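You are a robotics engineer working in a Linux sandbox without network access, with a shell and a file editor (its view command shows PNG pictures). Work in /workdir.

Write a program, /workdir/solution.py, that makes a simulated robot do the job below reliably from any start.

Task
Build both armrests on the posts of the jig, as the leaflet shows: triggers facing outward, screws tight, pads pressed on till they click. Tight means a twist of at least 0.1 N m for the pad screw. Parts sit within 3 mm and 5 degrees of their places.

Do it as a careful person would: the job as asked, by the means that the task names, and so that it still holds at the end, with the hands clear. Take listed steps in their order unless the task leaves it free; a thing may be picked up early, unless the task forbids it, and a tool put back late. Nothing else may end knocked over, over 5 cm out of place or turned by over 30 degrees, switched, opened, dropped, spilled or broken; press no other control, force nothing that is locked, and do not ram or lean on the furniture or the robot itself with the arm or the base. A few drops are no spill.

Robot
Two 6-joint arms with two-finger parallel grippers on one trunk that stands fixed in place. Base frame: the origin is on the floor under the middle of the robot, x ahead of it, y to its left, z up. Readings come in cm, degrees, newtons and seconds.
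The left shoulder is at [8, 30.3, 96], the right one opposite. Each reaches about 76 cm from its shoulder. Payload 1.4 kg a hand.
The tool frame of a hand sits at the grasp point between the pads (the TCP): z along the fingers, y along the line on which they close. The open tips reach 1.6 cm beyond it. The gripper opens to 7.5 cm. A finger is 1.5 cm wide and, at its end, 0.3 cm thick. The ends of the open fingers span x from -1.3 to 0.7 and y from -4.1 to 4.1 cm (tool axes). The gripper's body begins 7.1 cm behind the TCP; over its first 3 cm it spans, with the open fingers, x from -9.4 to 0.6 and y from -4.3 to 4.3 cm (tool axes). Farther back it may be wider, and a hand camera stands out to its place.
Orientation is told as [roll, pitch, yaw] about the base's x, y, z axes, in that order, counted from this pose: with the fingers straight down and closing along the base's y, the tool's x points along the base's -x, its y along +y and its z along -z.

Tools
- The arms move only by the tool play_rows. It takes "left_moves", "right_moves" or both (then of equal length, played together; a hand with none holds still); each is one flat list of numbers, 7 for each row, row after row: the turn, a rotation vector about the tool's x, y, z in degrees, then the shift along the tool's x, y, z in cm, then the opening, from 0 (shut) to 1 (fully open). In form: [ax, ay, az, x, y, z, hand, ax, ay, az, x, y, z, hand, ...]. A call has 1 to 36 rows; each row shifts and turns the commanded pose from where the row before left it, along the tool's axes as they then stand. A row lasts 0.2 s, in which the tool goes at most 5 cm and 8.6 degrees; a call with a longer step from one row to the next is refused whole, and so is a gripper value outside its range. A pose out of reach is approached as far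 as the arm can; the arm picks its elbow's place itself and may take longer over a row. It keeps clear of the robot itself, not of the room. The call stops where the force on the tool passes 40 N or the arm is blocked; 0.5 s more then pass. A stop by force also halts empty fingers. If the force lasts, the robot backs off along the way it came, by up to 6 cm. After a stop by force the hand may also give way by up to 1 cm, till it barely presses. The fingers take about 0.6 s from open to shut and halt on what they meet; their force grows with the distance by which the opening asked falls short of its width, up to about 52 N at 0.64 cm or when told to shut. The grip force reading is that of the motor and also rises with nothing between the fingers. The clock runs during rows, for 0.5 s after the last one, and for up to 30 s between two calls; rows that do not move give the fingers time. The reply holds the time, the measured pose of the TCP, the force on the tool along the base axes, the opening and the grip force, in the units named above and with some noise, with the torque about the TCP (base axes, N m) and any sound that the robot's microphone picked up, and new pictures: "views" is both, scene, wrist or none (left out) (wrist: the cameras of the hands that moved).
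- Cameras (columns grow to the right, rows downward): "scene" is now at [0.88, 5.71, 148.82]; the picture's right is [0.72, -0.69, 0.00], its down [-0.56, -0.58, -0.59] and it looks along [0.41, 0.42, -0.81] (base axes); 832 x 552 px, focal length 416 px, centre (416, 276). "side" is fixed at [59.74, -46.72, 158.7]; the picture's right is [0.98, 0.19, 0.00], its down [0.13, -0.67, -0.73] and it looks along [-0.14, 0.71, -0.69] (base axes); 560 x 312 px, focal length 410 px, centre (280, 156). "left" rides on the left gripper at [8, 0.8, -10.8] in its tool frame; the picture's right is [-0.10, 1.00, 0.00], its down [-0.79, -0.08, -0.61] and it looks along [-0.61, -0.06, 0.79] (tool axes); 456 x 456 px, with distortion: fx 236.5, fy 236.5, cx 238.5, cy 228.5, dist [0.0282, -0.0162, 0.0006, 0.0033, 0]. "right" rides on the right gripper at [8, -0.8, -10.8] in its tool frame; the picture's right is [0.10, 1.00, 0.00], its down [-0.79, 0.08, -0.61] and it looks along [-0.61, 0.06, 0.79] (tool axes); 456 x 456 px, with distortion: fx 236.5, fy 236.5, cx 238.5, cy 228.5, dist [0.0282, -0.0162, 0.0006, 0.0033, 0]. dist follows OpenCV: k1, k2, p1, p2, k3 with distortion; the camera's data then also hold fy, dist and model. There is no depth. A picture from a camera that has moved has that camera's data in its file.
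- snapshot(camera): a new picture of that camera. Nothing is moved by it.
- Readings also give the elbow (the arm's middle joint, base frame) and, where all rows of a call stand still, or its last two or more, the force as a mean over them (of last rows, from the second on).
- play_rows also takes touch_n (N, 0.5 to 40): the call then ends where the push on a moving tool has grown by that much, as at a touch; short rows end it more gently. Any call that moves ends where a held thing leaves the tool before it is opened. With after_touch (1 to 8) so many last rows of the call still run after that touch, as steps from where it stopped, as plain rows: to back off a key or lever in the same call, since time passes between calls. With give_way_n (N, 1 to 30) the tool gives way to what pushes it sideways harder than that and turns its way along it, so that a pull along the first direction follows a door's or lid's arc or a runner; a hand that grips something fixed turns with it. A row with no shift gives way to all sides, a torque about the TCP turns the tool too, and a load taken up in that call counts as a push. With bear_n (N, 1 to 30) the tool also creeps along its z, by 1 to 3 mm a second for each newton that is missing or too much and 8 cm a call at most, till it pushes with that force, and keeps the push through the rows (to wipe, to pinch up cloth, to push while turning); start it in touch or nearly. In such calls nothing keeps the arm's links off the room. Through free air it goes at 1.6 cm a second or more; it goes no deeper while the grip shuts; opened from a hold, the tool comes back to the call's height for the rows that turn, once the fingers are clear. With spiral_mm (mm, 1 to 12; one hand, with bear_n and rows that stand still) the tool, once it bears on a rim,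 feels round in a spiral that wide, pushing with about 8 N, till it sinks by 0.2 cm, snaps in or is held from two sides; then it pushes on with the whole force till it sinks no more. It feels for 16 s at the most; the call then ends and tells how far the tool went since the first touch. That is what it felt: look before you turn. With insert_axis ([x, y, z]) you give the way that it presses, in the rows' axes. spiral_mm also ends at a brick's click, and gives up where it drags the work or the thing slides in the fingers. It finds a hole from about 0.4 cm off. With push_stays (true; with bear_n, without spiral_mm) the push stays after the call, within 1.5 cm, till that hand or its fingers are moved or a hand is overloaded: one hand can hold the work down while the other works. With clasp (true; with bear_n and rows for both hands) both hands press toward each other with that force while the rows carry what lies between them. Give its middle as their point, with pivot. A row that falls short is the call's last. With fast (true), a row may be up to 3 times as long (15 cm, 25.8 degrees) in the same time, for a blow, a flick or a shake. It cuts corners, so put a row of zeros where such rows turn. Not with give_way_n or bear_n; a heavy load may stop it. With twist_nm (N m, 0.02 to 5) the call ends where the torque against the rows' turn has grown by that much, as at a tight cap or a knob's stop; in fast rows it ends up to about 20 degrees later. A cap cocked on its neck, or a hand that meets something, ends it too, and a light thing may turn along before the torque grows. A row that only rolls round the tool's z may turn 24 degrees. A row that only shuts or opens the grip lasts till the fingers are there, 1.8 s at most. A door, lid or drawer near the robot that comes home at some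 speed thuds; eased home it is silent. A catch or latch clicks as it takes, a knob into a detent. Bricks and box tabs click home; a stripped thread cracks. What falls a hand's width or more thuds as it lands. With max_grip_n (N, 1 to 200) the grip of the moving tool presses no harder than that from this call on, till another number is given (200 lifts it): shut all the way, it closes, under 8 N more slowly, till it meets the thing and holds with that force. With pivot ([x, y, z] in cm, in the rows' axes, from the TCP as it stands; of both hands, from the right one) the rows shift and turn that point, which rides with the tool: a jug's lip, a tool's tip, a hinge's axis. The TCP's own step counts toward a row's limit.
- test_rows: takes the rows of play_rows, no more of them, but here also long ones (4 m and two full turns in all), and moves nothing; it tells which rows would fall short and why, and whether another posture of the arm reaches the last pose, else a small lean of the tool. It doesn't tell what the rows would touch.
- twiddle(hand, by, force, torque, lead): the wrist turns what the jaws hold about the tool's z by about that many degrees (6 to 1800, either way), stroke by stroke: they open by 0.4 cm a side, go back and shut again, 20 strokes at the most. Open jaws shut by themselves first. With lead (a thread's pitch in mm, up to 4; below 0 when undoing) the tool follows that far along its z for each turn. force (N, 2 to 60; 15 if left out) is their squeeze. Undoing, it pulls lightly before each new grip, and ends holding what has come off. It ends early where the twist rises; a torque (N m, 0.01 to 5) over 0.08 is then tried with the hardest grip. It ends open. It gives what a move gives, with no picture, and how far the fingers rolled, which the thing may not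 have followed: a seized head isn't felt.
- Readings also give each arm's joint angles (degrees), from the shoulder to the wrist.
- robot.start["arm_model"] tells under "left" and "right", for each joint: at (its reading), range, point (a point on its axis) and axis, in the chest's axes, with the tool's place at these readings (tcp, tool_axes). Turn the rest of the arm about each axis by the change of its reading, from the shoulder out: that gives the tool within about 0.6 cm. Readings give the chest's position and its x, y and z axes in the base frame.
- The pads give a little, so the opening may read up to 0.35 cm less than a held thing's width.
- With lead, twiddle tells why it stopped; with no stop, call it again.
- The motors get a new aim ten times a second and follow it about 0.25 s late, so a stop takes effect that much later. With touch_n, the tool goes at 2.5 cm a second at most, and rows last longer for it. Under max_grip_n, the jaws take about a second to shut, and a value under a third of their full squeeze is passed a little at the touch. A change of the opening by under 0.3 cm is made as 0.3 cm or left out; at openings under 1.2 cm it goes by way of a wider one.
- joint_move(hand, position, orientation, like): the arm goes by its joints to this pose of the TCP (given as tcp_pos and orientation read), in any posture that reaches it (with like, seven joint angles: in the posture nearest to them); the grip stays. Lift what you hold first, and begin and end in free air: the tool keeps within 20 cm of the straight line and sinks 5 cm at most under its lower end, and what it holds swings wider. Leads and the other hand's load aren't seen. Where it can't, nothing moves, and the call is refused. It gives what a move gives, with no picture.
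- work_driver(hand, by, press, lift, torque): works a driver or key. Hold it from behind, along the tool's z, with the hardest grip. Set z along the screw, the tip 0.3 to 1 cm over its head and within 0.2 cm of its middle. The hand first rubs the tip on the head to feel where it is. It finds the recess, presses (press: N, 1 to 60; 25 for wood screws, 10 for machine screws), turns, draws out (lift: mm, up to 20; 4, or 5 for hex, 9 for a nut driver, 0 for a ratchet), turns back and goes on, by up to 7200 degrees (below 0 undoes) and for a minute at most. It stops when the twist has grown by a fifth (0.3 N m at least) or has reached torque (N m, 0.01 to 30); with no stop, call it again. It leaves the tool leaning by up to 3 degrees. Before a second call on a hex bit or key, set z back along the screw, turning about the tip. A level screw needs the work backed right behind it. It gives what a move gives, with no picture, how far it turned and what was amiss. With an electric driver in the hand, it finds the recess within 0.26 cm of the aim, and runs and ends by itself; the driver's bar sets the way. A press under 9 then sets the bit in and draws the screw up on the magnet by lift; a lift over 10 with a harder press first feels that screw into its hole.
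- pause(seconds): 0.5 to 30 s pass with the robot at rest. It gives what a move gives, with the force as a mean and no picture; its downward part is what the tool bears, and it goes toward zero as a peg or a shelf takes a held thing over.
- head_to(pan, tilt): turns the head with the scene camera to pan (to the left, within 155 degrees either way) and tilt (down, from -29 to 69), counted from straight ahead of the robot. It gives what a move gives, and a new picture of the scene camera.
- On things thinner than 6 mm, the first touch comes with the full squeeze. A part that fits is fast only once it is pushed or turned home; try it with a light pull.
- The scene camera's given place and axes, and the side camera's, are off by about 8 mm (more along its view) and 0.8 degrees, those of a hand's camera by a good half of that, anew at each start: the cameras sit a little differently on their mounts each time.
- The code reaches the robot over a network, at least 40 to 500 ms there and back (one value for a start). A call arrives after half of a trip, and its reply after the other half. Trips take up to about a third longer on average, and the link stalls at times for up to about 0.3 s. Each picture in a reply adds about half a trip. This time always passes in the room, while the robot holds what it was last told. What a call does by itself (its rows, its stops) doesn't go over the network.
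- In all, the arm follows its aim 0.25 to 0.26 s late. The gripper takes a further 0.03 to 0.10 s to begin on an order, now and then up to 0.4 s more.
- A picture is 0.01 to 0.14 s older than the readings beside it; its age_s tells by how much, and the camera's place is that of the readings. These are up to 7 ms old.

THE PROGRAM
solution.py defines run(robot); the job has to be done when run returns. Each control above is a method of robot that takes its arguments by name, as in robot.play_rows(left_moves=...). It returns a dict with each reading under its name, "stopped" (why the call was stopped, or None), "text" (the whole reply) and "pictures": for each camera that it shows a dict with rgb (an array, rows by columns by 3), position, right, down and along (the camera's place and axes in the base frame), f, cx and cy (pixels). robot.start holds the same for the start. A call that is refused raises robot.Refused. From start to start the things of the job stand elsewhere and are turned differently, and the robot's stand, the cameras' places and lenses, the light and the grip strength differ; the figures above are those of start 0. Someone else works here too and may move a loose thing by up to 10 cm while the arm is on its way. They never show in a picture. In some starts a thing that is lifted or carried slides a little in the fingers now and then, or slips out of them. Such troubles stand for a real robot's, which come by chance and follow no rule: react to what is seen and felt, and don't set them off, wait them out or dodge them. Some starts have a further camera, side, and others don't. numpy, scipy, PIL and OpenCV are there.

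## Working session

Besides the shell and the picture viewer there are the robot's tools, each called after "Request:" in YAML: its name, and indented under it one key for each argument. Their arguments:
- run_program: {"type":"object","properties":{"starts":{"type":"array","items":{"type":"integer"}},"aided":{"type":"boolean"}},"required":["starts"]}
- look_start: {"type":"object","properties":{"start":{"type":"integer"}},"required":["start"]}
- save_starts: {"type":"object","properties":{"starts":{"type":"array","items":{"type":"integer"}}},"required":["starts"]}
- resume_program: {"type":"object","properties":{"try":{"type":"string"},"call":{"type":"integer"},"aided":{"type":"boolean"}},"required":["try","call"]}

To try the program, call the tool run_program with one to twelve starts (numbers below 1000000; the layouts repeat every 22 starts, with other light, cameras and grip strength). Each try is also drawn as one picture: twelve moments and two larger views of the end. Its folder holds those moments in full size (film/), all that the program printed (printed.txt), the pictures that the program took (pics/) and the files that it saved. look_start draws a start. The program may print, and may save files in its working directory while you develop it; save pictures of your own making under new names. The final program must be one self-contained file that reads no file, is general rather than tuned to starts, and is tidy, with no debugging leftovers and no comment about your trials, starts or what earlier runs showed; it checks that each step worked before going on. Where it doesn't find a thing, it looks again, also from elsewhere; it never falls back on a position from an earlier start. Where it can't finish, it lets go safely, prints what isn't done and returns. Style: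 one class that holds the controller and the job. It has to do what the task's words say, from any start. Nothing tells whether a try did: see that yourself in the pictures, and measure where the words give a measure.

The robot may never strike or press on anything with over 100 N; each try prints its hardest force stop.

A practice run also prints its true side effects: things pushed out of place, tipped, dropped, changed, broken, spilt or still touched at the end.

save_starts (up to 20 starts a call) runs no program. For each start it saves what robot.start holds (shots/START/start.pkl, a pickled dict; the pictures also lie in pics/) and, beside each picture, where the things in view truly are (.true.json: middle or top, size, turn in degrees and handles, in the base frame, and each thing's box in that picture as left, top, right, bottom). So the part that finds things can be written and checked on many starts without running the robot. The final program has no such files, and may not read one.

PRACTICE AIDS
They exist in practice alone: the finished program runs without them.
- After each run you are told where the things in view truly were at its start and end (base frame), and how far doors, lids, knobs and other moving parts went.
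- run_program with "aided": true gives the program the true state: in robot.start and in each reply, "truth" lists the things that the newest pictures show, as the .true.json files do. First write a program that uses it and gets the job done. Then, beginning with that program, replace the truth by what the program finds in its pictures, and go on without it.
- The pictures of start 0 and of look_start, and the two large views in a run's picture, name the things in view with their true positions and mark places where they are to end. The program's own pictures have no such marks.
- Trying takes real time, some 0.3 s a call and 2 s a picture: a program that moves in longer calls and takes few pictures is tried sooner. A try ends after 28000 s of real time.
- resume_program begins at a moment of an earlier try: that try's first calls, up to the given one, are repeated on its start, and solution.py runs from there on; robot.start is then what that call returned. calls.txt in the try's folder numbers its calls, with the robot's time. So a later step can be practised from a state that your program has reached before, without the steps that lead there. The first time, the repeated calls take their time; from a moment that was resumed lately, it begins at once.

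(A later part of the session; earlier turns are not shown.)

```bash
cd /workdir; cat src/b4_detect.py src/c_motion.py
```

```text
# ---------------------------------------------------------------- finding loose parts

# Colour against the mat, its spread, and the cell size (cm) at which a part is searched for.
LOOKS = {
    'pad': ([0.16, 0.13, -1.15], [0.05, 0.06, 0.4], 0.5),
    'column': ([0.16, 0.13, -0.95], [0.05, 0.06, 0.5], 0.4),
    'plate': ([0.21, -0.1, 0.05], [0.045, 0.08, 0.55], 0.3),
    'trigger': ([0.72, -0.43, -0.5], [0.17, 0.22, 0.6], 0.2),
    'screw': ([0.21, -0.14, -0.2], [0.06, 0.07, 0.7], 0.1),
    'spring': ([0.15, 0.06, -0.3], [0.05, 0.06, 0.9], 0.1),
}


def likeness(colour, kind):
    """How much of each colour is that of a part; small parts are seen blended with the mat."""
    mean, spread = np.float32(LOOKS[kind][:2])
    share = np.clip(colour[..., :1] / mean[0], 0, 1) if kind in SHINY else np.float32([1])
    return share[..., 0] / (1 + (((colour - share * mean) / spread) ** 2).sum(-1) ** 2 / 25)


def silhouettes(view, items, margin):
    mask = np.zeros(view.rgb.shape[:2], np.uint8)
    for item in items:
        local = inv(world(view.camera)) @ world(item)
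        for part in MODELS[item.kind]:
            corners = apply(local, part.points)
            if corners[:, 2].min() > 1:
                cv2.fillConvexPoly(mask, cv2.convexHull(pixels(view, corners).round().astype(np.int32)), 1)
    return cv2.dilate(mask, np.ones((2 * margin + 1,) * 2))


def stencil(kind, pose, eye, middle, cell, half):
    """Weights that favour a part's silhouette, as the eye sees it on a level plane, and those of a band round it."""
    mask = np.zeros((2 * half + 1,) * 2, np.uint8)
    for part in MODELS[kind]:
        rays = apply(pose, part.points) - eye
        corners = (eye + rays * (middle[2] - eye[2]) / np.minimum(rays[:, 2:], -1) - middle)[:, :2] / cell + half
        cv2.fillConvexPoly(mask, cv2.convexHull((16 * corners).round().astype(np.int32)), 1, shift=4)
    band = cv2.dilate(mask, cv2.getStructuringElement(cv2.MORPH_ELLIPSE, (9, 9))) - cv2.dilate(mask, np.ones((3, 3)))
    return np.float32(mask / mask.sum()), np.float32(band / max(band.sum(), 1))


def detect(view, kind, known, centre, reach, count, rests=1):
    """The likeliest poses of a kind of part on the table near a place, as (score, pose), best first."""
    cell, eye = LOOKS[kind][2], world(view.camera)[:3, 3]
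    corners = np.vstack([part.points for part in MODELS[kind]])
    size = np.ptp(corners, axis=0)
    height = TABLE + (0.4 if kind == 'screw' else size[2] / 2)
    half = int(0.75 * size.max() / cell) + 6
    steps = np.arange(-int(reach / cell) - 2 * half, int(reach / cell) + 2 * half + 1) * cell
    spots = np.dstack([*np.meshgrid(centre[0] + steps, centre[1] + steps), np.full((len(steps),) * 2, height)])
    uv = project(view, spots.reshape(-1, 3)).reshape(len(steps), -1, 2).astype(np.float32)
    covered = silhouettes(view, known + view.robot_parts, 2) > 0
    alike = likeness(view.colour, kind)
    busy = np.maximum(alike, (0.9 if kind in SHINY else 0.5) * np.clip(view.colour[..., 0] / 0.15, 0, 1))
    alike, busy = (cv2.remap(np.float32(np.where(covered, 0.15, layer)), uv, None, cv2.INTER_LINEAR, borderValue=0.15)
                   for layer in (alike, busy))
    width = np.sqrt(size.min() * size.max()) / cell
    blobs = cv2.GaussianBlur(alike, (0, 0), 0.3 * width) - cv2.GaussianBlur(busy, (0, 0), 0.9 * width)
    blobs[norm(spots[..., :2] - centre[:2]) > reach] = 0

    def match(at, rest, yaw, slack):
        window = tuple(slice(k - half - slack, k + half + slack + 1) for k in at)
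        inside, band = stencil(kind, flat(*spots[at][:2], yaw) @ rest, eye, spots[at], cell, half)
        scores = cv2.matchTemplate(alike[window], inside, cv2.TM_CCORR) - cv2.matchTemplate(busy[window], band, cv2.TM_CCORR)
        _, score, _, place = cv2.minMaxLoc(scores)
        return score, (at[0] + place[1] - slack, at[1] + place[0] - slack), rest, yaw

    found = []
    for _ in range(count):
        seed = np.unravel_index(blobs.argmax(), blobs.shape)
        if blobs[seed] < 0.06:
            break
        best = max((match(seed, rest, yaw, half // 2) for rest, period in RESTS[kind][:rests] for yaw in range(0, period, 12)), key=first)
        for turn in (6, 3, 2):
            best = max((match(best[1], best[2], best[3] + k * turn, half // 6) for k in (-2, -1, 0, 1, 2)), key=first)
        found.append((best[0], flat(*spots[best[1]][:2], best[3]) @ best[2]))
        blobs[norm(spots - spots[seed]) < 0.6 * size.min() + 0.3] = 0
        blobs[(abs(apply(inv(found[-1][1]), spots)[..., :2]) < size[:2] / 2 + 0.2 * size.max() + 0.4).all(-1)
              & (norm(spots[..., :2] - found[-1][1][:2, 3]) < size.max())] = 0
    found.sort(key=first, reverse=True)
    return [(score, pose) for k, (score, pose) in enumerate(found)
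            if all(norm(pose[:2, 3] - better[:2, 3]) > 0.8 * size.min() + 0.3 for _, better in found[:k])]


def loosened(kind, pose, sigma, pivot=None, parent=None):
    """A body that a fit may shift and turn about a pivot."""
    pivot = pose if pivot is None else pivot
    return body(kind, inv(pivot) @ pose, body('block', pivot, parent, sigma))


def resting(kind, pose, spread=0.6, turn=6):
    """A body that may slide and turn on the table."""
    return loosened(kind, pose, [spread, spread, 0.04, 0.15, 0.15, turn], shift(*pose[:3, 3]))


def brightness(view, pose, points):
    uv = project(view, apply(pose, points)).astype(np.float32)
    return cv2.remap(view.colour[..., 2], uv[None], None, cv2.INTER_LINEAR, borderMode=cv2.BORDER_REPLICATE)[0]


def turned_right(view, kind, pose):
    """Of a pose and its half turn, the one in which a column's slot or a trigger's cup lies where the picture has it."""
    def evidence(option):
        if kind == 'column':
            gap, wall = ([[x, y, 8.4] for x in (1.35, 1.5, 1.65) for y in ys] for ys in (np.linspace(-0.5, 0.5, 5), (-2, -1.6, 1.6, 2)))
        else:
            gap, wall = disc(-1.35, 0, 1.45, 0.35), disc(-1.35, 0, 1.45, 0.9)
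        return abs(brightness(view, option, gap) - np.median(brightness(view, option, wall))).mean()

    return max(pose, pose @ rot(Z, 180), key=evidence) if kind in ('column', 'trigger') else pose


def recognise(view, kind, pose, known):
    """Fit a part's outline from a rough pose; returns the pose, and the share of the outline that lies on edges."""
    part = resting(kind, turned_right(view, kind, pose), turn=20 if kind == 'screw' else 6)
    seen, share = fit([(view, part)], known + [part], (3, 3, 2, 2) if kind in SHINY else (6, 5, 4, 3, 2, 2), 3)[0]
    return turned_right(view, kind, world(part)), share * (seen > 10)


def patches(view, mask, least, height):
    """For each patch of at least so many pixels in a mask, where its rays meet a level plane."""
    _, labels, stats, _ = cv2.connectedComponentsWithStats(mask.astype(np.uint8))
    return [on_plane(view, np.argwhere(labels == k)[:, ::-1], height) for k in np.nonzero(stats[1:, 4] >= least)[0] + 1]


def zone(pose, *boxes):
    """Room that the arms keep out of."""
    item = body('block', pose)
    item.boxes = boxes
    return item

class ArmrestBuilder:
    def __init__(self, robot):
        self.robot = robot
        self.random = np.random.default_rng(0)
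        self.reply = robot.start
        self.things = []
        self.arms = {name: Record(name=name, side=side, nominal=Record(side=side, base=shift(6, 30 * side, 96)),
                                  base=shift(6, 30 * side, 96), offset=np.zeros(6), backlash=BACKLASH,
                                  slack=np.zeros(6), load=np.zeros(6), read=None, held=None, grip=None,
                                  opening=min(robot.start[name + '_opening'], FULL_OPENING))
                     for name, side in SIDES.items()}
        self.take_readings(robot.start)
        for arm in self.arms.values():
            arm.aim, arm.usual_base = arm.read.copy(), arm.base
            arm.lens = make_view(robot.start['pictures'][arm.name], None, [])
            arm.mount = arm.given_mount = inv(arm.read_pose) @ picture_pose(robot.start['pictures'][arm.name])

    # ------------------------------------------------------------ readings

    def call(self, control, **arguments):
        reply = getattr(self.robot, control)(**arguments)
        if 'left_tcp_pos' in reply:
            self.take_readings(reply)
        return reply

    def take_readings(self, reply):
        self.reply = reply
        for arm in self.arms.values():
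            roll, pitch, yaw = reply[arm.name + '_orientation']
            arm.read_pose = shift(*reply[arm.name + '_tcp_pos']) @ rot(Z, yaw) @ rot(Y, pitch) @ rot(X, roll) @ FINGERS_DOWN
            coarse = np.delete(reply[arm.name + '_joint angles'], 2)
            weights = np.array([6, 6, 6, 1, 1, 1])
            misses = to_step(inv(forward(arm.nominal, coarse + NUDGES)) @ arm.read_pose) * weights
            slope = (misses[0] - misses[1:]).T / NUDGES.max()
            read = coarse + np.linalg.solve(slope.T @ slope + np.eye(6), slope.T @ misses[0])
            if arm.read is not None:
                arm.slack = np.clip(arm.slack - (read - arm.read), -arm.backlash, arm.backlash)
            arm.read = read
            arm.width = reply[arm.name + '_opening']
            if arm.held:
                arm.held.pose = self.tool(arm) @ arm.grip

    def joints(self, arm):
        return arm.read + arm.offset + arm.slack

    def tool(self, arm):
        return forward(arm, self.joints(arm))

    def other(self, arm):
        return self.arms['right' if arm.name == 'left' else 'left']

    # ------------------------------------------------------------ collisions

    def obstacles(self, ignore=()):
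        frames, halves = [], []
        for thing in self.things:
            if not any(thing is t for t in ignore):
                for box in np.reshape(getattr(thing, 'boxes', None) or BOXES[thing.kind], (-1, 3, 2)):
                    frames.append(inv(thing.pose @ shift(*box.mean(1))))
                    halves.append((box[:, 1] - box[:, 0]) / 2)
        return frames, halves

    def body(self, arm, q, opening):
        """Spheres on the hand, and spheres on the links of the arm."""
        poses = link_poses(arm, q)
        links = np.concatenate([place_beads(pose, spheres) for pose, spheres in zip(poses, ARM)], -2)
        return place_beads(poses[3], hand_beads(opening)), links

    def clearance(self, arm, q, opening=None, ignore=(), table=True, load=True, partner=True):
        """Gap between the arm at joint angles q (..., 6) and everything else."""
        hand, links = self.body(arm, q, arm.width if opening is None else opening)
        if arm.held and load:
            hand = np.concatenate([hand, place_beads(forward(arm, q) @ arm.grip, box_beads(BOXES[arm.held.kind]))], -2)
        spheres = np.concatenate([hand, links], -2)
        gap = box_gap(spheres, *self.obstacles([arm.held, *ignore]))
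        bulky = spheres if table else spheres[..., 2 * len(FINGER):2 * len(FINGER) + len(PALM), :]
        gap = np.minimum(gap, (bulky[..., 2] - bulky[..., 3]).min(-1) - TABLE)
        gap = np.minimum(gap, box_gap(hand, [shift(4, 0, -60)], [np.array([18, 38, 41])]))
        if partner:
            theirs = self.outline(self.other(arm), self.joints(self.other(arm)))
            ours = self.outline(arm, q)[..., None, :]
            gap = np.minimum(gap, (norm(ours[..., :3] - theirs[:, :3]) - ours[..., 3] - theirs[:, 3]).min((-1, -2)))
        return gap

    def outline(self, arm, q):
        """A few large spheres round a whole arm, to keep the two arms apart."""
        poses = link_poses(arm, q)
        hand = np.array([[0, 0, 0, 3], [-1.5, 0, -3.5, 4.5], [-2, 0, -7, 6], [-7, 0, -7, 6], [-4.4, 0, -13, 4.5],
                         [3, 0, -12, 2.5], [8.7, 0, -12, 3]])
        return np.concatenate([place_beads(pose, spheres) for pose, spheres in zip(poses, ARM + [hand])], -2)

    # ------------------------------------------------------------ moving

    def play(self, arm, aims, hold=0, **options):
        """Send commanded joint angles to the arm as rows; returns the last reply."""
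        rows, last = [], arm.aim
        for aim in aims:
            for count in itertools.count(1):
                poses = forward(arm.nominal, np.linspace(last, aim, count + 1))
                steps = to_step(inv(poses[:-1]) @ poses[1:])
                if norm(steps[:, :3]).max() < 4.8 and norm(steps[:, 3:]).max() < 8.4:
                    break
            rows += [[*step[3:], *step[:3]] for step in steps]
            last = aim
        rows += [[0] * 6] * hold
        for first in range(0, len(rows), 36):
            moves = [float(v) for row in rows[first:first + 36] for v in (*row, arm.opening / FULL_OPENING)]
            extra = {k: v for k, v in options.items() if k != 'views' or first + 36 >= len(rows)}
            reply = self.call('play_rows', **{arm.name + '_moves': moves}, **extra)
            if reply['stopped'] or 'out of reach' in reply['text']:
                arm.aim, arm.load = arm.read.copy(), np.zeros(6)
                reply['stopped'] = reply['stopped'] or 'out of reach'
                return reply
        arm.aim = np.array(last)
        return reply

    def lead(self, arm, q, point, force):
        """How far the command has to lie beyond the joints for a point of the tool to exert a force."""
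        return joint_torques(arm, q, point, force) / STIFFNESS

    def drive(self, arm, path, learn=0.8, shake=True, push=None, **options):
        """Move through true joint angles. The large joints are led by their friction; a slight tremor frees the wrist of its own.

        Push is a point of the tool and the force that it is to exert."""
        aims, last, way, shaken = [], self.joints(arm), np.zeros(6), WRIST & shake
        rest = arm.read + np.clip(arm.aim - arm.load - arm.read, -0.5, 0.5)
        for q in path:
            moving = (abs(q - last) > 0.03) | shaken
            way, last = np.where(moving, np.copysign(1, q - last), way), np.where(moving, q, last)
            arm.load = self.lead(arm, last, *push) if push else np.zeros(6)
            if arm.held:
                part = PARTS[arm.held.kind]
                arm.load += self.lead(arm, last, apply(arm.grip, part.middle), [0, 0, part.weight])
            slack_aim = np.where(way == 0, rest, last - arm.offset + way * arm.backlash) + arm.load
            aims.append(slack_aim + way * FRICTION_PLAY * ~shaken)
        aims += [aims[-1]] * 2 + [slack_aim] * (len(TREMOR) - 3 if shake else 1)
        sizes = [0.75] * (len(aims) - len(TREMOR)) + TREMOR
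        reply = self.play(arm, [aim + (-1) ** k * sizes[k] * shaken for k, aim in enumerate(aims)], **options)
        if not reply['stopped']:
            arm.aim += learn * abs(way) * (self.joints(arm) - last)
        return reply

    def line_joints(self, arm, goal, start=None, step=1.0):
        start = self.tool(arm) if start is None else start
        turn = to_step(inv(start) @ goal)
        count = int(1 + max(norm(turn[:3]) / step, norm(turn[3:]) / (3 * step)))
        return inverse(arm, np.array([start @ from_step(turn * k / count) for k in range(1, count + 1)]))

    def line(self, arm, goal, step=1.0, **options):
        path = self.line_joints(arm, goal, step=step)
        if joint_room(path).min() < -3:
            raise Trouble('a straight move is out of reach')
        return self.drive(arm, path, **options)

    def route(self, arm, goal):
        """Joint angles of a free way to goal, from two trees that grow toward each other."""
        start = self.joints(arm)
        opening = max(arm.opening, arm.width)
        ends = self.clearance(arm, np.array([start, goal]), opening)

        def free(a, b):
            q = np.linspace(a, b, int(2 + abs(b - a) @ [0.8, 0.8, 0.6, 0.3, 0.25, 0.15] / 1.5))
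            tips = forward(arm, np.vstack([q, start, goal]))[:, :3, 3]
            need = np.minimum(ends[0] - 0.1 + 0.25 * norm(tips[:-2] - tips[-2]), ends[1] - 0.1 + 0.25 * norm(tips[:-2] - tips[-1]))
            return (self.clearance(arm, q, opening) >= np.minimum(need, 2.5)).all()

        def raised(q):
            for rise in ([0, -6, -2, 4, 0, 0], [0, -12, 2, 6, 0, 0], [0, -22, 10, 10, 0, 0]):
                yield np.clip(q + rise, LIMITS[:, 0], LIMITS[:, 1])

        if free(start, goal):
            return [goal]
        for a, b in zip(raised(start), raised(goal)):
            if free(start, a) and free(a, b) and free(b, goal):
                return [a, b, goal]
        trees = [[[start]], [[goal]]]
        for attempt in range(600):
            near, far = trees[attempt % 2], trees[1 - attempt % 2]
            wish = start + (goal - start) * self.random.random() + self.random.normal([0, -10, 0, 0, 0, 0], [15, 20, 20, 25, 20, 30])
            branch = min(near, key=lambda way: norm(way[-1] - wish))
            node = branch[-1] + (wish - branch[-1]) * min(1, self.random.uniform(8, 45) / norm(wish - branch[-1]))
            if joint_room(node) > 0 and free(branch[-1], node):
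                near.append(branch + [node])
                facing = min(far, key=lambda way: norm(way[-1] - node))
                if free(node, facing[-1]):
                    way = (near[-1] + facing[::-1])[::-1 if attempt % 2 else 1]
                    k = 0
                    while k < len(way) - 2:
                        if free(way[k], way[k + 2]):
                            del way[k + 1]
                        else:
                            k += 1
                    return way[1:]
        raise Trouble('no free way for the %s arm' % arm.name)

    def travel(self, arm, goal, **options):
        """Go through free air to joint angles or to a tool pose."""
        arm.base = arm.usual_base
        goal = inverse(arm, goal) if goal.ndim == 2 else goal
        if joint_room(goal) < -3:
            raise Trouble('a pose is out of reach')
        way = self.route(arm, goal)
        before = way[-2] if len(way) > 1 else self.joints(arm)
        ease = goal + (before - goal) * min(1, 2 / (norm(before - goal) + 1e-6))
        reply = self.drive(arm, way[:-1] + [ease, goal], learn=1, shake=False, **options)
        if reply['stopped']:
            raise Trouble('the %s arm was stopped: %s' % (arm.name, reply['stopped']))
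        return reply

    def shoulder_arc(self, arm, point):
        """The way that a point of the tool goes for each degree of the shoulder joint."""
        spots = apply(forward(arm, self.joints(arm) + NUDGES[[0, 2]]), point)
        return (spots[1] - spots[0]) / NUDGES.max()

    def settle(self, arm, goal, point, low, high, tolerance=0.04, tries=10):
        """Hold a point of the tool between two heights over its place at the goal pose, so that the shoulder joint alone lowers it there."""
        arc = self.shoulder_arc(arm, point)
        wanted = apply(goal, point) + (low + high) / 2 * arc / arc[2]
        tolerances = np.array([tolerance, tolerance, (high - low) / 2, 1.2, 1.2, 1.2])

        def error(q):
            pose = forward(arm, q)
            miss = wanted - apply(pose, point)
            turn = Rotation.from_matrix(goal[:3, :3] @ pose[:3, :3].T).as_rotvec(degrees=True)
            return np.r_[miss[:2] - miss[2] * arc[:2] / arc[2], miss[2], turn] / tolerances

        for _ in range(tries):
            q = self.joints(arm)
            miss = error(q)
            self.note('  settle', miss * tolerances, q)
            if abs(miss).max() < 1:
                return True
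            slope = np.array([miss - error(q + nudge) for nudge in NUDGES[1:]]).T / NUDGES.max()
            for large in ([], [0], [2], [0, 2], [1], [0, 1], [1, 2], [0, 1, 2]):
                used, change = large + [3, 4, 5], np.zeros(6)
                change[used] = np.linalg.solve(slope[:, used].T @ slope[:, used] + 0.05 * np.eye(len(used)), slope[:, used].T @ miss)
                if abs(miss - slope @ change).max() < (0.5 if large else 0.9):
                    break
            self.drive(arm, [q + change])
        return abs(error(self.joints(arm))).max() < 1

    def dip(self, arm, point, depth):
        """Lower a point of the tool with the shoulder joint alone."""
        turn = -depth / self.shoulder_arc(arm, point)[2]
        self.drive(arm, self.joints(arm) + np.outer([0.33, 0.67, 1], [0, turn, 0, 0, 0, 0]), learn=0, shake=False)

    def jaws(self, arm, opening, force=200, **options):
        """Open or shut the fingers with the joints at rest."""
        arm.opening = float(np.clip(opening, 0, FULL_OPENING))
        return self.play(arm, [arm.aim], hold=2, max_grip_n=force, **options)
```

```bash
cd /workdir; cat src/d_look.py src/e_plan.py
```

```text
    # ------------------------------------------------------------ looking

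    def robot_bodies(self):
        """Both arms as they stand now; returns the hands by name, and all parts that can hide something."""
        hands, parts = {}, []
        for arm in self.arms.values():
            poses = link_poses(arm, self.joints(arm))
            hand = hands[arm.name] = body('palm', poses[3], sigma=HAND_DOUBT)
            parts += [hand, body('camera', np.eye(4), hand)] + finger_bodies(hand, arm.width)
            parts += [body(kind, pose) for kind, pose in zip(('upper arm', 'forearm', 'wrist'), poses)]
        return hands, parts

    def views(self, *arms):
        """What the cameras of these hands see now."""
        hands, parts = self.robot_bodies()
        found = []
        for arm in arms:
            picture = self.reply['pictures'].get(arm.name) or self.call('snapshot', camera=arm.name)['pictures'][arm.name]
            hand = hands[arm.name]
            view = make_view(picture, body('block', arm.mount, hand), [p for p in parts if p.kind != 'camera' or p.parent is not hand])
            view.hand, view.hands, view.arm = hand, hands, arm
            found.append(view)
        return found

    def head_view(self, pan, tilt):
        picture = self.call('head_to', pan=float(pan), tilt=float(tilt))['pictures']['scene']
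        return make_view(picture, body('block', picture_pose(picture)), self.robot_bodies()[1])

    def viewpoints(self, arm, target, near, far, gap=2.0, clear=True, count=3000):
        """Joint angles from which the hand's camera looks at a point, and the ways from the point to the camera."""
        random = self.random.uniform
        outward = np.degrees(np.arctan2(target[1] - 30 * arm.side, target[0] - 6))
        tools = (rot(Z, outward + random(-50, 50, count)) @ rot(Y, random(-85, 30, count)) @ rot(X, random(-45, 45, count))
                 @ FINGERS_DOWN @ rot(Z, random(-110, 110, count)))
        rays = unit(np.c_[random(-0.25, 0.25, count), random(-0.5, -0.3, count), np.ones(count)]) * random(near, far, (count, 1))
        cameras = tools @ arm.mount
        tools[:, :3, 3] = target - cameras[:, :3, 3] - (cameras[:, :3, :3] @ rays[..., None])[..., 0]
        q = inverse(arm, tools)
        q = q[joint_room(q) > 2]
        eyes = (forward(arm, q) @ arm.mount)[:, :3, 3]
        if clear:
            hands, parts = self.robot_bodies()
            partner = [(part, 0.2) for part in parts if hands[self.other(arm).name] in lineage(part)]
            free = ~hidden(eyes, target, partner + [(thing, -0.05) for thing in self.things if thing.kind not in SHINY])
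            q, eyes = q[free], eyes[free]
        q, eyes = q[:450], eyes[:450]
        gaps = [self.clearance(arm, q[k:k + 150], max(arm.width, arm.opening)) for k in range(0, len(q), 150)]
        free = np.concatenate(gaps + [[]]) > gap
        return q[free], eyes[free] - target

    def go_and_look(self, arm, goal):
        self.travel(arm, goal, hold=3, views='wrist')
        return self.views(arm)[0]

    def trust(self, arm, hand):
        """Till its next long move, reckon the arm's pose from where a fit has found its hand."""
        arm.base = world(hand) @ inv(hand.pose) @ arm.base

    def park(self, *arms):
        for arm in arms:
            if abs(self.joints(arm) - PARKED).max() > 8:
                self.travel(arm, PARKED)

    # ------------------------------------------------------------ the bench

    def find_jig(self, view):
        """The jig in a picture, starting from its red clamp; None if it isn't there."""
        best, least = None, 0.6
        for spots in patches(view, (view.colour[..., 0] > 0.7) & (view.colour[..., 1] > -0.2), 40, TABLE + 2.5):
            centre = spots.mean(0)
            _, spread, axes = np.linalg.svd(spots - centre, full_matrices=False)
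            length, width = spread[:2] * np.sqrt(12 / len(spots))
            if 5 < length < 12 and 1.5 < width < 4.5 and norm(centre[:2]) < 95:
                ahead = axes[0] * np.sign(axes[0] @ centre)
                jig = body('jig', flat(*centre[:2], np.degrees(np.arctan2(ahead[1], ahead[0]))), sigma=[2, 2, 2, 3, 3, 6])
                seen, share = fit([(view, jig)], [jig], (10, 8, 6, 4, 3, 2, 2), 6)[0]
                if seen > 150 and share > least:
                    best, least = jig, share
        return best

    def set_up(self):
        """Find the jig and the driver, and note what stands round the working area."""
        self.things = [zone(np.eye(4), (10, 100, -100, 100, 0, TABLE + 10))]
        self.park(*self.arms.values())
        pan, tilt = self.robot.start['head pan, tilt']
        for turn in (0, 25, -25, 50, -50):
            view = self.head_view(pan + turn, tilt)
            jig = self.find_jig(view)
            if jig:
                break
        else:
            raise Trouble('the jig was not found')
        eye, seen = world(view.camera)[:3, 3], world(jig)
        centre = eye + (seen[:3, 3] - eye) * (TABLE - eye[2]) / (seen[2, 3] - eye[2])
        self.jig = body('jig', flat(*centre[:2], yaw_of(seen)))
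        self.things += [self.jig, zone(self.jig.pose, *SURROUNDINGS)]
        self.find_driver()
        self.calibrate()
        del self.things[0]

    def overview(self):
        """The head camera's view of the working area, set true by the jig."""
        self.park(*self.arms.values())
        x, y = self.jig.pose[:2, 3]
        view = self.head_view(np.degrees(np.arctan2(y, x)) + self.random.uniform(-6, 6), 55)
        view.camera.sigma = 0.8
        fit([(view, self.jig)], self.things, (8, 6, 4, 3, 2, 2), 8)
        accept(view.camera)
        view.camera.sigma = None
        return view

    def find_driver(self):
        for _ in range(3):
            view = self.overview()
            for spots in patches(view, (view.colour[..., 1] > 0.55) & (view.colour[..., 0] < 0), 150, TABLE + 17.5):
                if norm(spots.mean(0) - self.jig.pose[:3, 3]) < 45:
                    foot = body('block', flat(*spots.mean(0)[:2], yaw_of(self.jig.pose)), sigma=[2, 2, 0.05, 0.1, 0.1, 2])
                    pair = [body('driver', DRIVER_STOWED, foot), body('holder', np.eye(4), foot)]
                    if fit([(view, item) for item in pair], pair, (8, 6, 4, 3, 2, 2), 5)[:, 1].min() > 0.6:
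                        self.driver, self.holder = (body(item.kind, world(item)) for item in pair)
                        self.things += [self.driver, self.holder]
                        return
        raise Trouble('the electric driver was not found')

    # ------------------------------------------------------------ calibration

    def calibrate(self):
        """Learn where the arms and their cameras truly are, from pictures of the jig and of the fingers."""
        records, guess = [], np.zeros(len(CALIBRATION_DOUBT))
        for arm in self.arms.values():
            self.park(self.other(arm))
            options, rays = self.viewpoints(arm, apply(self.jig.pose, [-3, 0, 3]), 22, 40, 3)
            rays, novelty, taken, fingers = unit(rays), 0, 0, []
            camera = body('block', arm.given_mount, sigma=[0.3, 0.3, 0.6, 0.3, 0.3, 0.3])
            for opening in (7.5, 6, 4.5, 3.2) * 4:
                k = np.argmax((novelty if taken else rays[:, 2]) - 0.0015 * norm(options - self.joints(arm)))
                change = np.minimum(norm(rays - rays[k]), 0.6) + 0.003 * np.minimum(norm(options - options[k]), 100)
                novelty = np.minimum(novelty, change) if taken else change
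                arm.opening = opening
                view = self.go_and_look(arm, inverse(arm, forward(Record(side=arm.side, base=arm.base), options[k])))
                if len(fingers) < 8:
                    own = Record(**{**vars(view), 'camera': camera, 'robot_parts': finger_bodies(None, arm.width)})
                    fingers += [(own, finger) for finger in own.robot_parts[:2]]
                    fit(fingers, [], (8, 6, 4, 3, 2, 2) if len(fingers) == 2 else (3, 2, 2), 8 * (len(fingers) == 2))
                    arm.given_mount = world(camera)
                jig = self.sight_jig(view)
                if jig:
                    records.append(Record(arm=arm, read=arm.read, slack=arm.slack / arm.backlash.clip(1e-6), seen=inv(world(view.camera)) @ world(jig),
                                          weight=np.linalg.cholesky(np.linalg.inv(jig.covariance + np.diag(VIEW_NOISE) ** 2)).T))
                    guess = self.solve_calibration(records, guess)
                    taken += 1
                else:
                    rays[k, 2] = -9
                if taken == 10:
                    break
            if taken < 5:
                raise Trouble('the %s camera could not be calibrated' % arm.name)

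    def sight_jig(self, view):
        """The jig as a hand's camera sees it, though the camera's pose be some degrees off; None if it can't be made out."""
        clamp, nudge = apply(self.jig.pose, [0, 0, 2.3]), np.zeros(3)
        red = patches(view, (view.colour[..., 0] > 0.7) & (view.colour[..., 1] > -0.2), 150, clamp[2])
        red = [spots for spots in red if norm(spots.mean(0) - clamp) < 7]
        if red:
            nudge = np.vstack(red).mean(0) - clamp
        for offset, turn, slide in ((0, 0, 8), (1, 0, 10), (1, 4, 10), (1, -4, 10), (1, 0, 20), (1, 8, 14), (1, -8, 14)):
            jig = body('jig', shift(*offset * nudge) @ self.jig.pose @ rot(Z, turn), sigma=[2, 2, 2, 4, 4, 4])
            seen, share = fit([(view, jig)], [jig], (10, 8, 6, 4, 3, 2, 2), slide)[0]
            if seen > 150 and share > 0.72:
                return jig
        return None

    def solve_calibration(self, records, guess):
        """Fit joint offsets, shoulders and camera mounts so that all sightings put the jig in one place."""
        def models(x):
            away = self.jig.pose @ inv(self.jig.pose @ flat(*x[:3], 0))
            for arm, p in zip(self.arms.values(), x[3:].reshape(2, -1)):
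                yield arm, Record(side=arm.side, offset=p[:6], base=away @ arm.nominal.base @ from_step(SHOULDER_SAG + p[6:12]),
                                  mount=arm.given_mount @ from_step(p[12:18]), backlash=BACKLASH + [p[18], 0, 0, 0, 0, 0])

        def misses(x):
            found = [x / CALIBRATION_DOUBT]
            for arm, model in models(x):
                own = [(r.read + model.offset + r.slack * model.backlash, r.seen, r.weight) for r in records if r.arm is arm]
                if own:
                    q, seen, weights = map(np.array, zip(*own))
                    found.append((weights @ to_step(inv(self.jig.pose) @ forward(model, q) @ model.mount @ seen)[..., None]).ravel())
            return np.concatenate(found)

        best = least_squares(misses, guess, loss='soft_l1', f_scale=2, x_scale=CALIBRATION_DOUBT, max_nfev=15).x
        for arm, model in models(best):
            vars(arm).update(vars(model), usual_base=model.base, backlash=abs(model.backlash))
        return best

    # ------------------------------------------------------------ loose parts

    def loose(self, kind):
        return [thing for thing in self.things if thing.kind == kind and thing.loose]

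    def take_stock(self, view, centre, reach):
        """Bring the list of loose parts up to date with what a view shows round a place."""
        view.hand.sigma = None
        eye = world(view.camera)[:3, 3]
        earlier = [thing for thing in self.things if thing.loose and norm(thing.pose[:2, 3] - centre[:2]) < reach]
        known = [thing for thing in self.things if thing not in earlier]
        for kind in LOOKS:
            for score, pose in detect(view, kind, known, centre, reach, 4 + 4 * (kind in SHINY), 9):
                distance = norm(pose[:3, 3] - eye)
                place = apply(inv(self.jig.pose), pose[:3, 3])
                if not (WORKING_AREA[0] < place[:2]).all() or not (place[:2] < WORKING_AREA[1]).all():
                    continue
                if kind in SHINY and distance > 32:
                    good = score > (0.15 if kind == 'screw' else 0.25)
                elif score > 0.25:
                    pose, share = recognise(view, kind, pose, known)
                    good = share > 0.68 and score + share > 1.15
                else:
                    good = False
                if good:
                    twin = min((t for t in earlier if t.kind == kind), key=lambda t: norm(t.pose[:2, 3] - pose[:2, 3]), default=None)
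                    if twin is None or norm(twin.pose[:2, 3] - pose[:2, 3]) > (1.8 if kind in SHINY else 4):
                        twin = body(kind, pose)
                        twin.loose, twin.distance = True, np.inf
                        self.things.append(twin)
                    else:
                        earlier.remove(twin)
                    if distance < max(twin.distance, PARTS[kind].distance + 6):
                        twin.pose, twin.distance, twin.score = pose, distance, score
                    known.append(twin)
                    if kind not in SHINY or distance < 32:
                        twin.view = view
        blockers = [(item, 0.5) for item in known + view.robot_parts]
        for thing in earlier:
            middle = apply(thing.pose, [PARTS[thing.kind].middle])
            uv = project(view, middle)[0]
            in_view = (uv > 30).all() and (uv < np.array(view.rgb.shape[1::-1]) - 30).all() and not hidden(middle, eye, blockers)[0]
            if in_view and norm(middle[0] - eye) < (max(thing.distance + 10, 32) if thing.kind in SHINY else 150):
                self.things.remove(thing)
        view.hand.sigma = HAND_DOUBT

    def survey(self):
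        view = self.overview()
        view.hand = Record()
        self.take_stock(view, apply(self.jig.pose, [-5, 0, 0]), 55)

    def examine(self, place, distance):
        """Look down on a place from close by, and take stock there."""
        for extra in (0, 7, 15):
            options = []
            for arm in self.arms.values():
                if not arm.held:
                    q, rays = self.viewpoints(arm, place, distance - 3 + extra, distance + 3 + extra)
                    merits = np.minimum(unit(rays)[:, 2], 0.93) + 0.1 * np.sign(place[1]) * arm.side - 0.0007 * norm(q - self.joints(arm))
                    options += [(merit + self.random.uniform(0, 0.05), arm, goal) for merit, goal in zip(merits, q)]
            if options and (max(options, key=first)[0] > 0.5 or extra == 15):
                _, arm, goal = max(options, key=first)
                self.park(self.other(arm))
                arm.opening = FULL_OPENING
                view = self.go_and_look(arm, goal)
                self.take_stock(view, place, 13)
                return view
        return None

    # ------------------------------------------------------------ choosing grasps

    def grasp_costs(self, arm, thing, poses, grasps, rise, lifts=0):
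        """The cost of each grasp (columns) with the thing at each pose (rows); infinite where it is impossible."""
        tools = shift(z=lifts + 0 * grasps.widths) @ (poses[:, None] @ grasps.poses)
        low, high = inverse(arm, tools), inverse(arm, shift(z=rise) @ tools)
        room = np.minimum(joint_room(low), joint_room(high))
        costs = np.full(room.shape, np.inf)
        for width in set(grasps.widths):
            rows, columns = np.nonzero((room > 0) & (grasps.widths == width))
            for k in range(0, len(rows), 150):
                at = rows[k:k + 150], columns[k:k + 150]
                gap = self.clearance(arm, low[at], width + 0.9, [thing], table=False, load=False, partner=False)
                tips = apply(tools[at], FINGER[:, :3])[..., 2].min(-1) - TABLE
                tilt = np.degrees(np.arccos(-tools[at][:, 2, 2]))
                cost = (0.08 * np.maximum(12 - room[at], 0) + 1.5 * np.maximum(0.9 - gap, 0)
                        + 0.04 * np.maximum(62 - high[at][:, 2], 0) + 0.02 * np.maximum(tilt - 25, 0) + 0.003 * abs(low[at][:, 5]))
                costs[at] = np.where((gap > 0.12) & (tips > 0.03), cost, np.inf)
        return costs

    def staging_poses(self, thing):
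        """Poses on free parts of the table where a thing can be put down to be gripped anew."""
        rest = RESTS[thing.kind][0][0]
        yaws = [0] if thing.kind == 'spring' else np.arange(0, 360, 15 if thing.kind == 'screw' else 30)
        spheres, boxes = box_beads(BOXES[thing.kind]), self.obstacles([thing])
        spots = []
        for x, y in itertools.product(np.arange(-32, -4, 4), np.arange(-28, 29, 4)):
            spot = apply(self.jig.pose, [x, y, 0])
            poses = flat(spot[0], spot[1], np.array(yaws)) @ rest
            gaps = box_gap(place_beads(poses, spheres), *boxes)
            if spot[0] > 26 and gaps.max() > 2.5:
                spots.append((min(gaps.mean(), 5), spot, poses[gaps > 2.5]))
        chosen = []
        for _, spot, poses in sorted(spots, key=first, reverse=True):
            if all(norm(spot - taken) > 7 for taken, _ in chosen):
                chosen.append((spot, poses))
        return np.concatenate([poses for _, poses in chosen])

    def choose_move(self, thing, seats):
        """The first carry of the cheapest way to one of the seats: arm, grasp, and the seat or a pose on the table."""
        grasps, arms = grasp_set(thing.kind), list(self.arms.values())

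        def table(poses, *rise):
            return np.hstack([self.grasp_costs(arm, thing, poses, grasps, *rise) + grasps.costs / 2 for arm in arms])

        targets = [seat.host.pose @ seat.offset for seat in seats]
        picks, puts = table(thing.pose[None], 4)[0], table(np.array(targets), PARTS[thing.kind].entry + 1.5, grasps.releases)
        options = picks + 2 * puts
        if options.min() > 2 * puts.min() + 3:
            stages = self.staging_poses(thing)
            staged = table(stages, 4)
            onward = (staged + 2 * puts.min(0)).min(1)
            onward = np.minimum(onward, 3 + (staged + (staged + onward[:, None]).min(0)).min(1))
            options = np.vstack([options, picks + staged + onward[:, None] + 3])
            targets += list(stages)
        if not np.isfinite(options.min()):
            raise Trouble('no grasp brings the %s to its place' % thing.kind)
        target, column = np.unravel_index(options.argmin(), options.shape)
        arm, k = divmod(column, len(grasps.poses))
        return Record(arm=arms[arm], grasp=grasps.poses[k], width=grasps.widths[k], release=grasps.releases[k],
                      target=targets[target], seat=seats[target] if target < len(seats) else None, cost=options.min())
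```

```bash
cd /workdir; cat src/f_job.py devb.py x5.py cfg.py nt.sh ov.py t40.py; ls; ls runs | tail -5
```

```text
    # ------------------------------------------------------------ handling parts

    def find(self, kind):
        """A loose part of this kind, just seen from close by."""
        for attempt in range(8):
            if not self.loose(kind):
                self.survey()
            if self.loose(kind):
                guess = max(self.loose(kind), key=lambda thing: thing.score)
                place = apply(guess.pose, PARTS[kind].middle)
                place[2] = place_beads(guess.pose, box_beads(BOXES[kind]))[:, 2].max() + 0.1
                view = self.examine(place, PARTS[kind].distance)
                seen = [thing for thing in self.loose(kind) if getattr(thing, 'view', None) is view]
                if seen:
                    return min(seen, key=lambda thing: norm(thing.pose[:3, 3] - place))
                if guess in self.things:
                    self.things.remove(guess)
        raise Trouble('no %s was found' % kind)

    def pick(self, thing, move):
        arm, kind = move.arm, thing.kind
        self.park(self.other(arm))
        above = inverse(arm, shift(z=4) @ thing.pose @ move.grasp)
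        arm.opening = next((opening for opening in (7.5, 6, 4.5, 3) if opening > move.width + 0.9
                            and self.clearance(arm, above, opening) > 1), move.width + 0.9)
        view = self.go_and_look(arm, above)
        part = resting(kind, thing.pose, 0.3, 3)
        others = [t for t in self.things if t is not thing] + [part]
        thing.view.hand.step = np.zeros(6)
        seen, share = fit([(thing.view, part), (view, part)], others, (4, 3, 2, 2), 4)[1]
        self.note('pre-grasp', seen, share, part.parent.step, view.hand.step, pictures=[(thing.view, [part]), (view, [part])])
        if share < 0.5:
            raise Trouble('the %s is no longer where it was' % kind)
        thing.pose = world(part)
        self.trust(arm, view.hand)
        goal = thing.pose @ move.grasp
        self.jaws(arm, move.width + 0.9)
        self.line(arm, shift(z=0.6) @ goal)
        self.settle(arm, goal, FINGERTIPS, -0.12, 0.12, 0.08)
        miss = to_step(inv(self.tool(arm)) @ goal)
        self.jaws(arm, 0, PARTS[kind].squeeze)
        arm.held, arm.grip = thing, from_step(miss * [1, 0, 1, 0, 1, 0]) @ inv(move.grasp)
        self.note('gripped', miss, arm.width, self.reply[arm.name + '_grasp_force'])
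        self.line(arm, shift(z=4) @ goal, learn=0)
        self.check_grip(arm, move.width)

    def check_grip(self, arm, width):
        if abs(arm.width - width + 0.1) > 0.4:
            raise Trouble('the %s is not in the fingers' % arm.held.kind)

    def release(self, arm, way):
        """Open the fingers a little and draw the hand back."""
        arm.held = None
        self.jaws(arm, arm.width + 0.9)
        self.line(arm, shift(*way) @ self.tool(arm), learn=0, hold=2)

    def put_down(self, arm, pose):
        goal = pose @ inv(arm.grip)
        self.travel(arm, shift(z=3) @ goal)
        self.line(arm, shift(z=0.4) @ goal)
        self.settle(arm, goal, FINGERTIPS, 0.1, 0.5, 0.2)
        self.dip(arm, FINGERTIPS, 0.5)
        arm.held.pose = pose
        self.release(arm, [0, 0, 4])

    def post_observer(self, arm, part):
        """Bring the other hand's camera to where it best adds to what this hand's camera tells of a part."""
        observer, marks = self.other(arm), np.array(PARTS[part.kind].marks)
        observer.opening = FULL_OPENING
        hands, parts = self.robot_bodies()
        parts = [piece for piece in parts if hands[arm.name] in lineage(piece)]

        def telling(viewer, q):
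            camera = body('block', forward(viewer, q) @ viewer.mount)
            blockers = [piece for piece in parts if piece.kind != 'camera' or viewer is observer]
            return information(Record(**{**vars(viewer.lens), 'camera': camera, 'robot_parts': blockers}), part, self.things)

        def doubt(q):
            covariance = np.linalg.inv(own + telling(observer, q))
            levers = np.vstack([np.c_[np.eye(3), np.radians(np.cross(np.eye(3), mark)).T] for mark in marks])
            return np.diag(levers @ covariance @ levers.T) @ np.tile([1, 1, 0.3], len(marks))

        own = telling(arm, self.joints(arm)) + np.diag(np.array([0.3, 0.3, 0.3, 4, 4, 4]) ** -2.0)
        for near, far in ((13, 22), (20, 34)):
            options, rays = self.viewpoints(observer, apply(world(part), marks.mean(0)), near, far, clear=False)
            options = options[unit(rays)[:, 2] > 0.2]
            if len(options) > 3:
                self.travel(observer, min(options[:70], key=doubt))
                return

    def measure(self, arm, host):
        """Find from both hands' cameras how the held part sits in the fingers, and where the hand is against the host."""
        views = self.views(arm, self.other(arm))
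        hand = views[0].hand
        held = loosened(arm.held.kind, arm.grip, GRIP_DOUBT, shift(0.1, 0, 1.1), hand)
        fixed = [thing for thing in self.things if not thing.loose and thing.kind in ('jig', 'column', 'trigger', 'plate')]
        bodies = [thing if thing is self.jig else loosened(thing.kind, thing.pose, SEAT_DOUBT, thing.pose @ shift(*PARTS[thing.kind].middle))
                  for thing in fixed]
        fingers = [part for part in views[1].robot_parts if part.kind == 'finger' and part.parent is hand]
        others = bodies + [held] + [thing for thing in self.things if thing not in fixed + [arm.held]]
        scene = [(view, item) for view in views for item in bodies] + [(views[1], finger) for finger in fingers]
        fit(scene, others, (4, 3), 2)
        results = fit([(view, held) for view in views] + scene, others, (5, 4, 3, 3, 2, 2), 3)
        self.note('measured', results[:2], held.parent.step, hand.step, views[1].hand.step, bodies[fixed.index(host)].parent and bodies[fixed.index(host)].parent.step,
                  pictures=[(view, bodies + [held] + fingers) for view in views])
        for thing, item in zip(fixed, bodies):
            thing.pose = world(item)
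        arm.grip = inv(world(hand)) @ world(held)
        for view in views:
            self.trust(view.arm, view.hand)
        arm.held.pose = world(held)

    def insert(self, arm, move):
        part, seat = PARTS[arm.held.kind], move.seat

        def goal(height, aside=(0, 0)):
            return seat.host.pose @ shift(*aside, height) @ seat.offset @ inv(arm.grip)

        def tip():
            return apply(arm.grip, part.marks[0])

        def miss():
            return apply(inv(seat.host.pose) @ self.tool(arm), tip()) - apply(seat.offset, part.marks[0])

        def tell(tag):
            self.note(tag, miss(), to_step(inv(seat.host.pose @ seat.offset) @ arm.held.pose)[3:], 'lag', arm.aim - arm.read)

        self.travel(arm, goal(part.entry + 1.5))
        self.check_grip(arm, move.width)
        self.post_observer(arm, arm.held)
        self.measure(arm, seat.host)
        self.line(arm, goal(part.entry + 0.7))
        for aside in SEARCH[:5]:
            for _ in range(6):
                self.settle(arm, goal(part.entry, aside), tip(), 0.12, 0.7, part.aim, 4)
                self.measure(arm, seat.host)
                tell('hover')
                if self.settle(arm, goal(part.entry, aside), tip(), 0.05, 0.9, 1.3 * part.aim, 0):
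                    break
            for _ in range(2):
                self.dip(arm, tip(), miss()[2] - part.entry + 0.35)
                tell('dipped')
                if miss()[2] < part.entry - 0.15:
                    break
            if miss()[2] < part.entry - 0.15:
                break
            self.dip(arm, tip(), -0.4)
        else:
            raise Trouble('the %s does not go in' % arm.held.kind)
        for _ in range(12):
            height = miss()[2]
            self.line(arm, goal(max(height - 1, move.release - 0.2)), step=0.3, learn=0.3 * (height - 1 > move.release), push=(tip(), [0, 0, -0.5]))
            tell('lowered')
            if miss()[2] > height - 0.05:
                break
        self.measure(arm, seat.host)
        tell('down')
        self.checkpoint('held')
        thing = arm.held
        if miss()[2] > part.entry - 0.3:
            raise Trouble('stuck')
        self.release(arm, [0, 0, 3.5])
        thing.pose, thing.loose = seat.host.pose @ shift(z=miss()[2] * 0) @ seat.offset, False

    def inspect(self, thing, arm):
        """How far a part lies from where it belongs, and how well it is seen there."""
        views = self.views(arm, self.other(arm))
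        part = loosened(thing.kind, thing.pose, [0.3, 0.3, 0.5, 4, 4, 4], thing.pose @ shift(*PARTS[thing.kind].middle))
        fixed = [t for t in self.things if not t.loose and t.kind in ('jig', 'column', 'trigger', 'plate') and t is not thing]
        others = [part] + [t for t in self.things if t is not thing]
        results = fit([(view, item) for item in [part] + fixed for view in views], others, (5, 4, 3, 2, 2), 3)
        self.note('inspected', results[:2], part.parent.step, pictures=[(view, [part]) for view in views])
        thing.pose = world(part)
        return part.parent.step

    def mount(self, kind, seats):
        """Bring a loose part of this kind to one of the seats; returns the part and its seat."""
        for attempt in range(4):
            thing = self.find(kind)
            move = self.choose_move(thing, seats)
            self.note('move', kind, move.arm.name, move.cost, move.seat is not None, inverse(move.arm, thing.pose @ move.grasp), inverse(move.arm, move.target @ move.grasp))
            self.pick(thing, move)
            if move.seat is None:
                self.put_down(move.arm, move.target)
                continue
            self.insert(move.arm, move)
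            self.inspect(thing, move.arm)
            return thing, move.seat
        raise Trouble('a %s could not be mounted' % kind)

    def seats(self, kind, post):
        if kind == 'column':
            offsets = [shift(0, 7 * post.side, 3.5) @ rot(Z, 90 * post.side)]
        elif kind == 'trigger':
            offsets = [shift(1.35, 0, 6.8)]
        elif kind == 'spring':
            offsets = [shift(z=7.1)]
        elif kind == 'plate':
            offsets = [shift(z=8.4) @ rot(Z, yaw) for yaw in (0, 180)]
        elif kind == 'screw':
            offsets = [shift(0, post.hole, 8.6) @ rot(Z, yaw) for yaw in range(0, 360, 10)]
        else:
            offsets = [shift(z=8.6) @ rot(Z, yaw) for yaw in (0, 180)]
        return [Record(post=post, host=self.jig if kind == 'column' else post.parts['column'], offset=offset) for offset in offsets]
import pickle,sys,glob,os,traceback,time
SRC=''.join(open(f).read() for f in sorted(glob.glob('/workdir/src/*.py')))
open('/tmp/SRC.py','w').write(SRC)
exec(compile(SRC,'/tmp/SRC.py','exec'))
np.set_printoptions(precision=2,suppress=True,linewidth=220)
KIND={'arm column':'column','height trigger':'trigger','trigger spring':'spring','pad plate':'plate','pad screw':'screw','arm pad':'pad','electric cross screwdriver':'driver'}
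def overlay(view,items,others=None,box=None,sc=2,gam=.75):
    rgb=np.clip(view.rgb,0,255)
    if box is None: box=(0,0,rgb.shape[1],rgb.shape[0])
    x0,y0,x1,y1=box
    im=cv2.warpAffine(rgb,np.array([[sc,0,-x0*sc],[0,sc,-y0*sc]],float),(int((x1-x0)*sc),int((y1-y0)*sc)),flags=cv2.INTER_CUBIC)
    im=(255*(np.clip(im[...,::-1],0,255)/255.)**gam).astype(np.uint8).copy()
    for it in items:
        p,n,uv,_=outline_points(view,it,items if others is None else others)
        for u,nn in zip((uv-[x0,y0])*sc,n): cv2.circle(im,tuple(int(x) for x in np.round(u*16)),10,(255,255,0),-1,cv2.LINE_AA,4)
    return im
def around(view,p,half): 
    u=project(view,np.array(p,float));return (u[0]-half,u[1]-half,u[0]+half,u[1]+half)
def fmt(a):
    if isinstance(a,np.ndarray): return '['+' '.join('%.2f'%x if abs(x)<10 else '%.0f'%x for x in a.ravel())+']'
    return '%.2f'%a if isinstance(a,(float,np.floating)) else str(a)
class Dev(ArmrestBuilder):
    def __init__(s,robot,state=None):
        s.log=[('start',{},dict(robot.start),{})];s.marks=[];s.out=open('notes.txt','w',buffering=1);s.t0=time.time()
        if state is None: s.n=0;super().__init__(robot)
        else: vars(s).update(pickle.load(open(state,'rb')));s.robot=robot;s.reply=robot.start;s.log*=s.n+1;[vars(a).setdefault('lens',make_view(pickle.load(open('/workdir/shots/14/start.pkl','rb'))['pictures'][a.name],None,[])) for a in s.arms.values()]
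    def checkpoint(s,tag):
        pickle.dump({k:v for k,v in vars(s).items() if k not in('robot','log','marks','out','t0','reply')},open('state_%s.pkl'%tag,'wb'));s.note('CHECKPOINT',tag,'t=%.0f real=%.0f'%(s.reply['time_s'],time.time()-s.t0))
    def note(s,*a,pictures=()):
        print(s.n,*map(fmt,a),file=s.out)
        for k,(v,items) in enumerate(pictures):
            it=[i for i in items if i.kind not in('jig','finger')][-1] if any(i.kind not in('jig','finger') for i in items) else items[0]
            c=apply(world(it),PARTS[it.kind].marks[0] if it.kind in PARTS else [0,0,0]);half=dict(pad=170,plate=130,column=130,driver=90,trigger=70).get(it.kind,48)
            cv2.imwrite('o%03d_%s_%d.jpg'%(s.n,a[0].split()[0],k),overlay(v,items,box=around(v,c,half),sc=230/half,gam=.7),[1,92])
    def call(s,control,**k):
        d=super().call(control,**k);s.n+=1
        s.log.append((control,k,dict(d),{h:dict(q=s.joints(a),aim=a.aim.copy(),read=a.read.copy(),slack=a.slack.copy(),width=a.width,mount=a.mount,held=a.held and a.held.kind,grip=a.grip,base=a.base,offset=a.offset) for h,a in s.arms.items()}))
        extra=[l for l in d['text'].split('\n') if 'sound' in l.lower() or 'click' in l.lower() or 'heard' in l.lower()]
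        if d.get('stopped') or extra: s.note('!! stopped',d.get('stopped'),extra)
        return d
    def play(s,arm,aims,**k):
        d=super().play(arm,aims,**k);s.log[-1][3][arm.name]['aim']=arm.aim.copy();return d
    def mark(s,*tag): s.marks.append((len(s.log)-1,*tag))
    def save(s): pickle.dump(s.log,open('log.pkl','wb'));s.note('END t=%.0f real=%.0f cpu=%.0f'%(s.reply['time_s'],time.time()-s.t0,time.process_time()))
    def tell(s,kind,near,cam='scene'):
        d=s.call('snapshot',camera=cam)
        T=[t for t in d.get('truth',[]) if KIND.get(t['name'])==kind and norm(np.array(t['centre'][:2])-near[:2])<9]
        s.note('TRUTH',kind,[(t['centre'],t['yaw'],t['tilt'],{k:v for k,v in t.items() if k not in('name','centre','size','yaw','tilt','foot_top_z')}) for t in T]);return T
from devb import *
import cfg
def run(robot):
    D=Dev(robot,cfg.state)
    try:
        if not cfg.state:
            D.set_up();D.note('jig',D.jig.pose[:3,3],yaw_of(D.jig.pose),*[a.offset for a in D.arms.values()]);D.survey()
            D.note('stock',[(t.kind,fmt(t.pose[:2,3])) for t in D.things if t.loose])
            D.posts=[Record(side=s,parts={}) for s in (1,-1)];D.checkpoint('setup')
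        for kind in cfg.kinds:
            for k in range(sum(kind in p.parts for p in D.posts),2):
                thing,seat=D.mount(kind,[s for p in D.posts if kind not in p.parts for s in D.seats(kind,p)]);seat.post.parts[kind]=thing
                D.tell(kind,thing.pose[:3,3],'left');D.checkpoint(kind+str(k))
    except Exception: D.note(traceback.format_exc()[-500:]);D.checkpoint('fail')
    finally: D.save()
state='/workdir/runs/027_start14/state_column1.pkl';kinds=('column','trigger','spring','plate')
#!/bin/bash
# nt.sh run [grep -v pattern] [width]
d=$(ls -d runs/$1* | tail -1); grep -vE "${2:-^$}" $d/notes.txt | cut -c1-${3:-170}
import sys,glob,cv2
from vis0 import tile
# ov.py run cols pattern...
run=sorted(glob.glob('runs/%s*'%sys.argv[1]))[-1];F=[f for p in sys.argv[3:] for f in sorted(glob.glob(f'{run}/o{p}*.jpg'))]
tile([cv2.imread(f) for f in F],int(sys.argv[2]),labels=[f.split('/')[-1][1:-4] for f in F])
from dv import *
class R: start={}
D=Dev(R,'runs/026_start14/state_fail.pkl');a=D.arms['right']
print([(t.kind,fmt(t.pose[:3,3])) for t in D.things]);st=D.joints(a);goal=np.array([56,36,87,42,109,54.])
for p,q in ((st,st+[0,-12,2,6,0,0]),(st+[0,-12,2,6,0,0],goal)): print(fmt(D.clearance(a,np.linspace(p,q,12))),fmt(D.clearance(a,np.linspace(p,q,3),partner=False)))
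print(a.held in D.things,D.joints(D.arms['left']))
__pycache__
ba1.pkl
ba1.py
ba2.py
cal.pkl
cal2.pkl
cfg.py
column_err.npy
dev.py
devb.py
dv.py
e1.py
e2.py
e3.py
e4.py
e5.py
err1.py
err2.py
fg1.py
fg2.py
hy.py
jigviews.pkl
kin.py
lin.pkl
lp.py
notes.txt
nt.sh
off.py
ov.py
pad_err.npy
pics
plate_err.npy
runs
shape.py
sheet.py
shots
solution.py
spring_err.npy
src
start0
sw.py
t1.py
t10.py
t11.py
t12.py
t13.py
t14.py
t15.py
t16.py
t17.py
t18.py
t19.py
t2.py
t20.py
t21.py
t22.py
t23.py
t24.py
t25.py
t26.py
t27.py
t28.py
t29.py
t3.py
t30.py
t31.py
t32.py
t33.py
t34.py
t35.py
t36.py
t37.py
t38.py
t39.py
t4.py
t40.py
t5.py
t6.py
t7.py
t8.py
t9.py
tab.py
trigger_err.npy
trk0.py
v
vis0.py
x1.py
x2.py
x3.py
x4.py
x5.py
x6.py
025_start14
026_start14
027_start14
028_start14
029_start14
```

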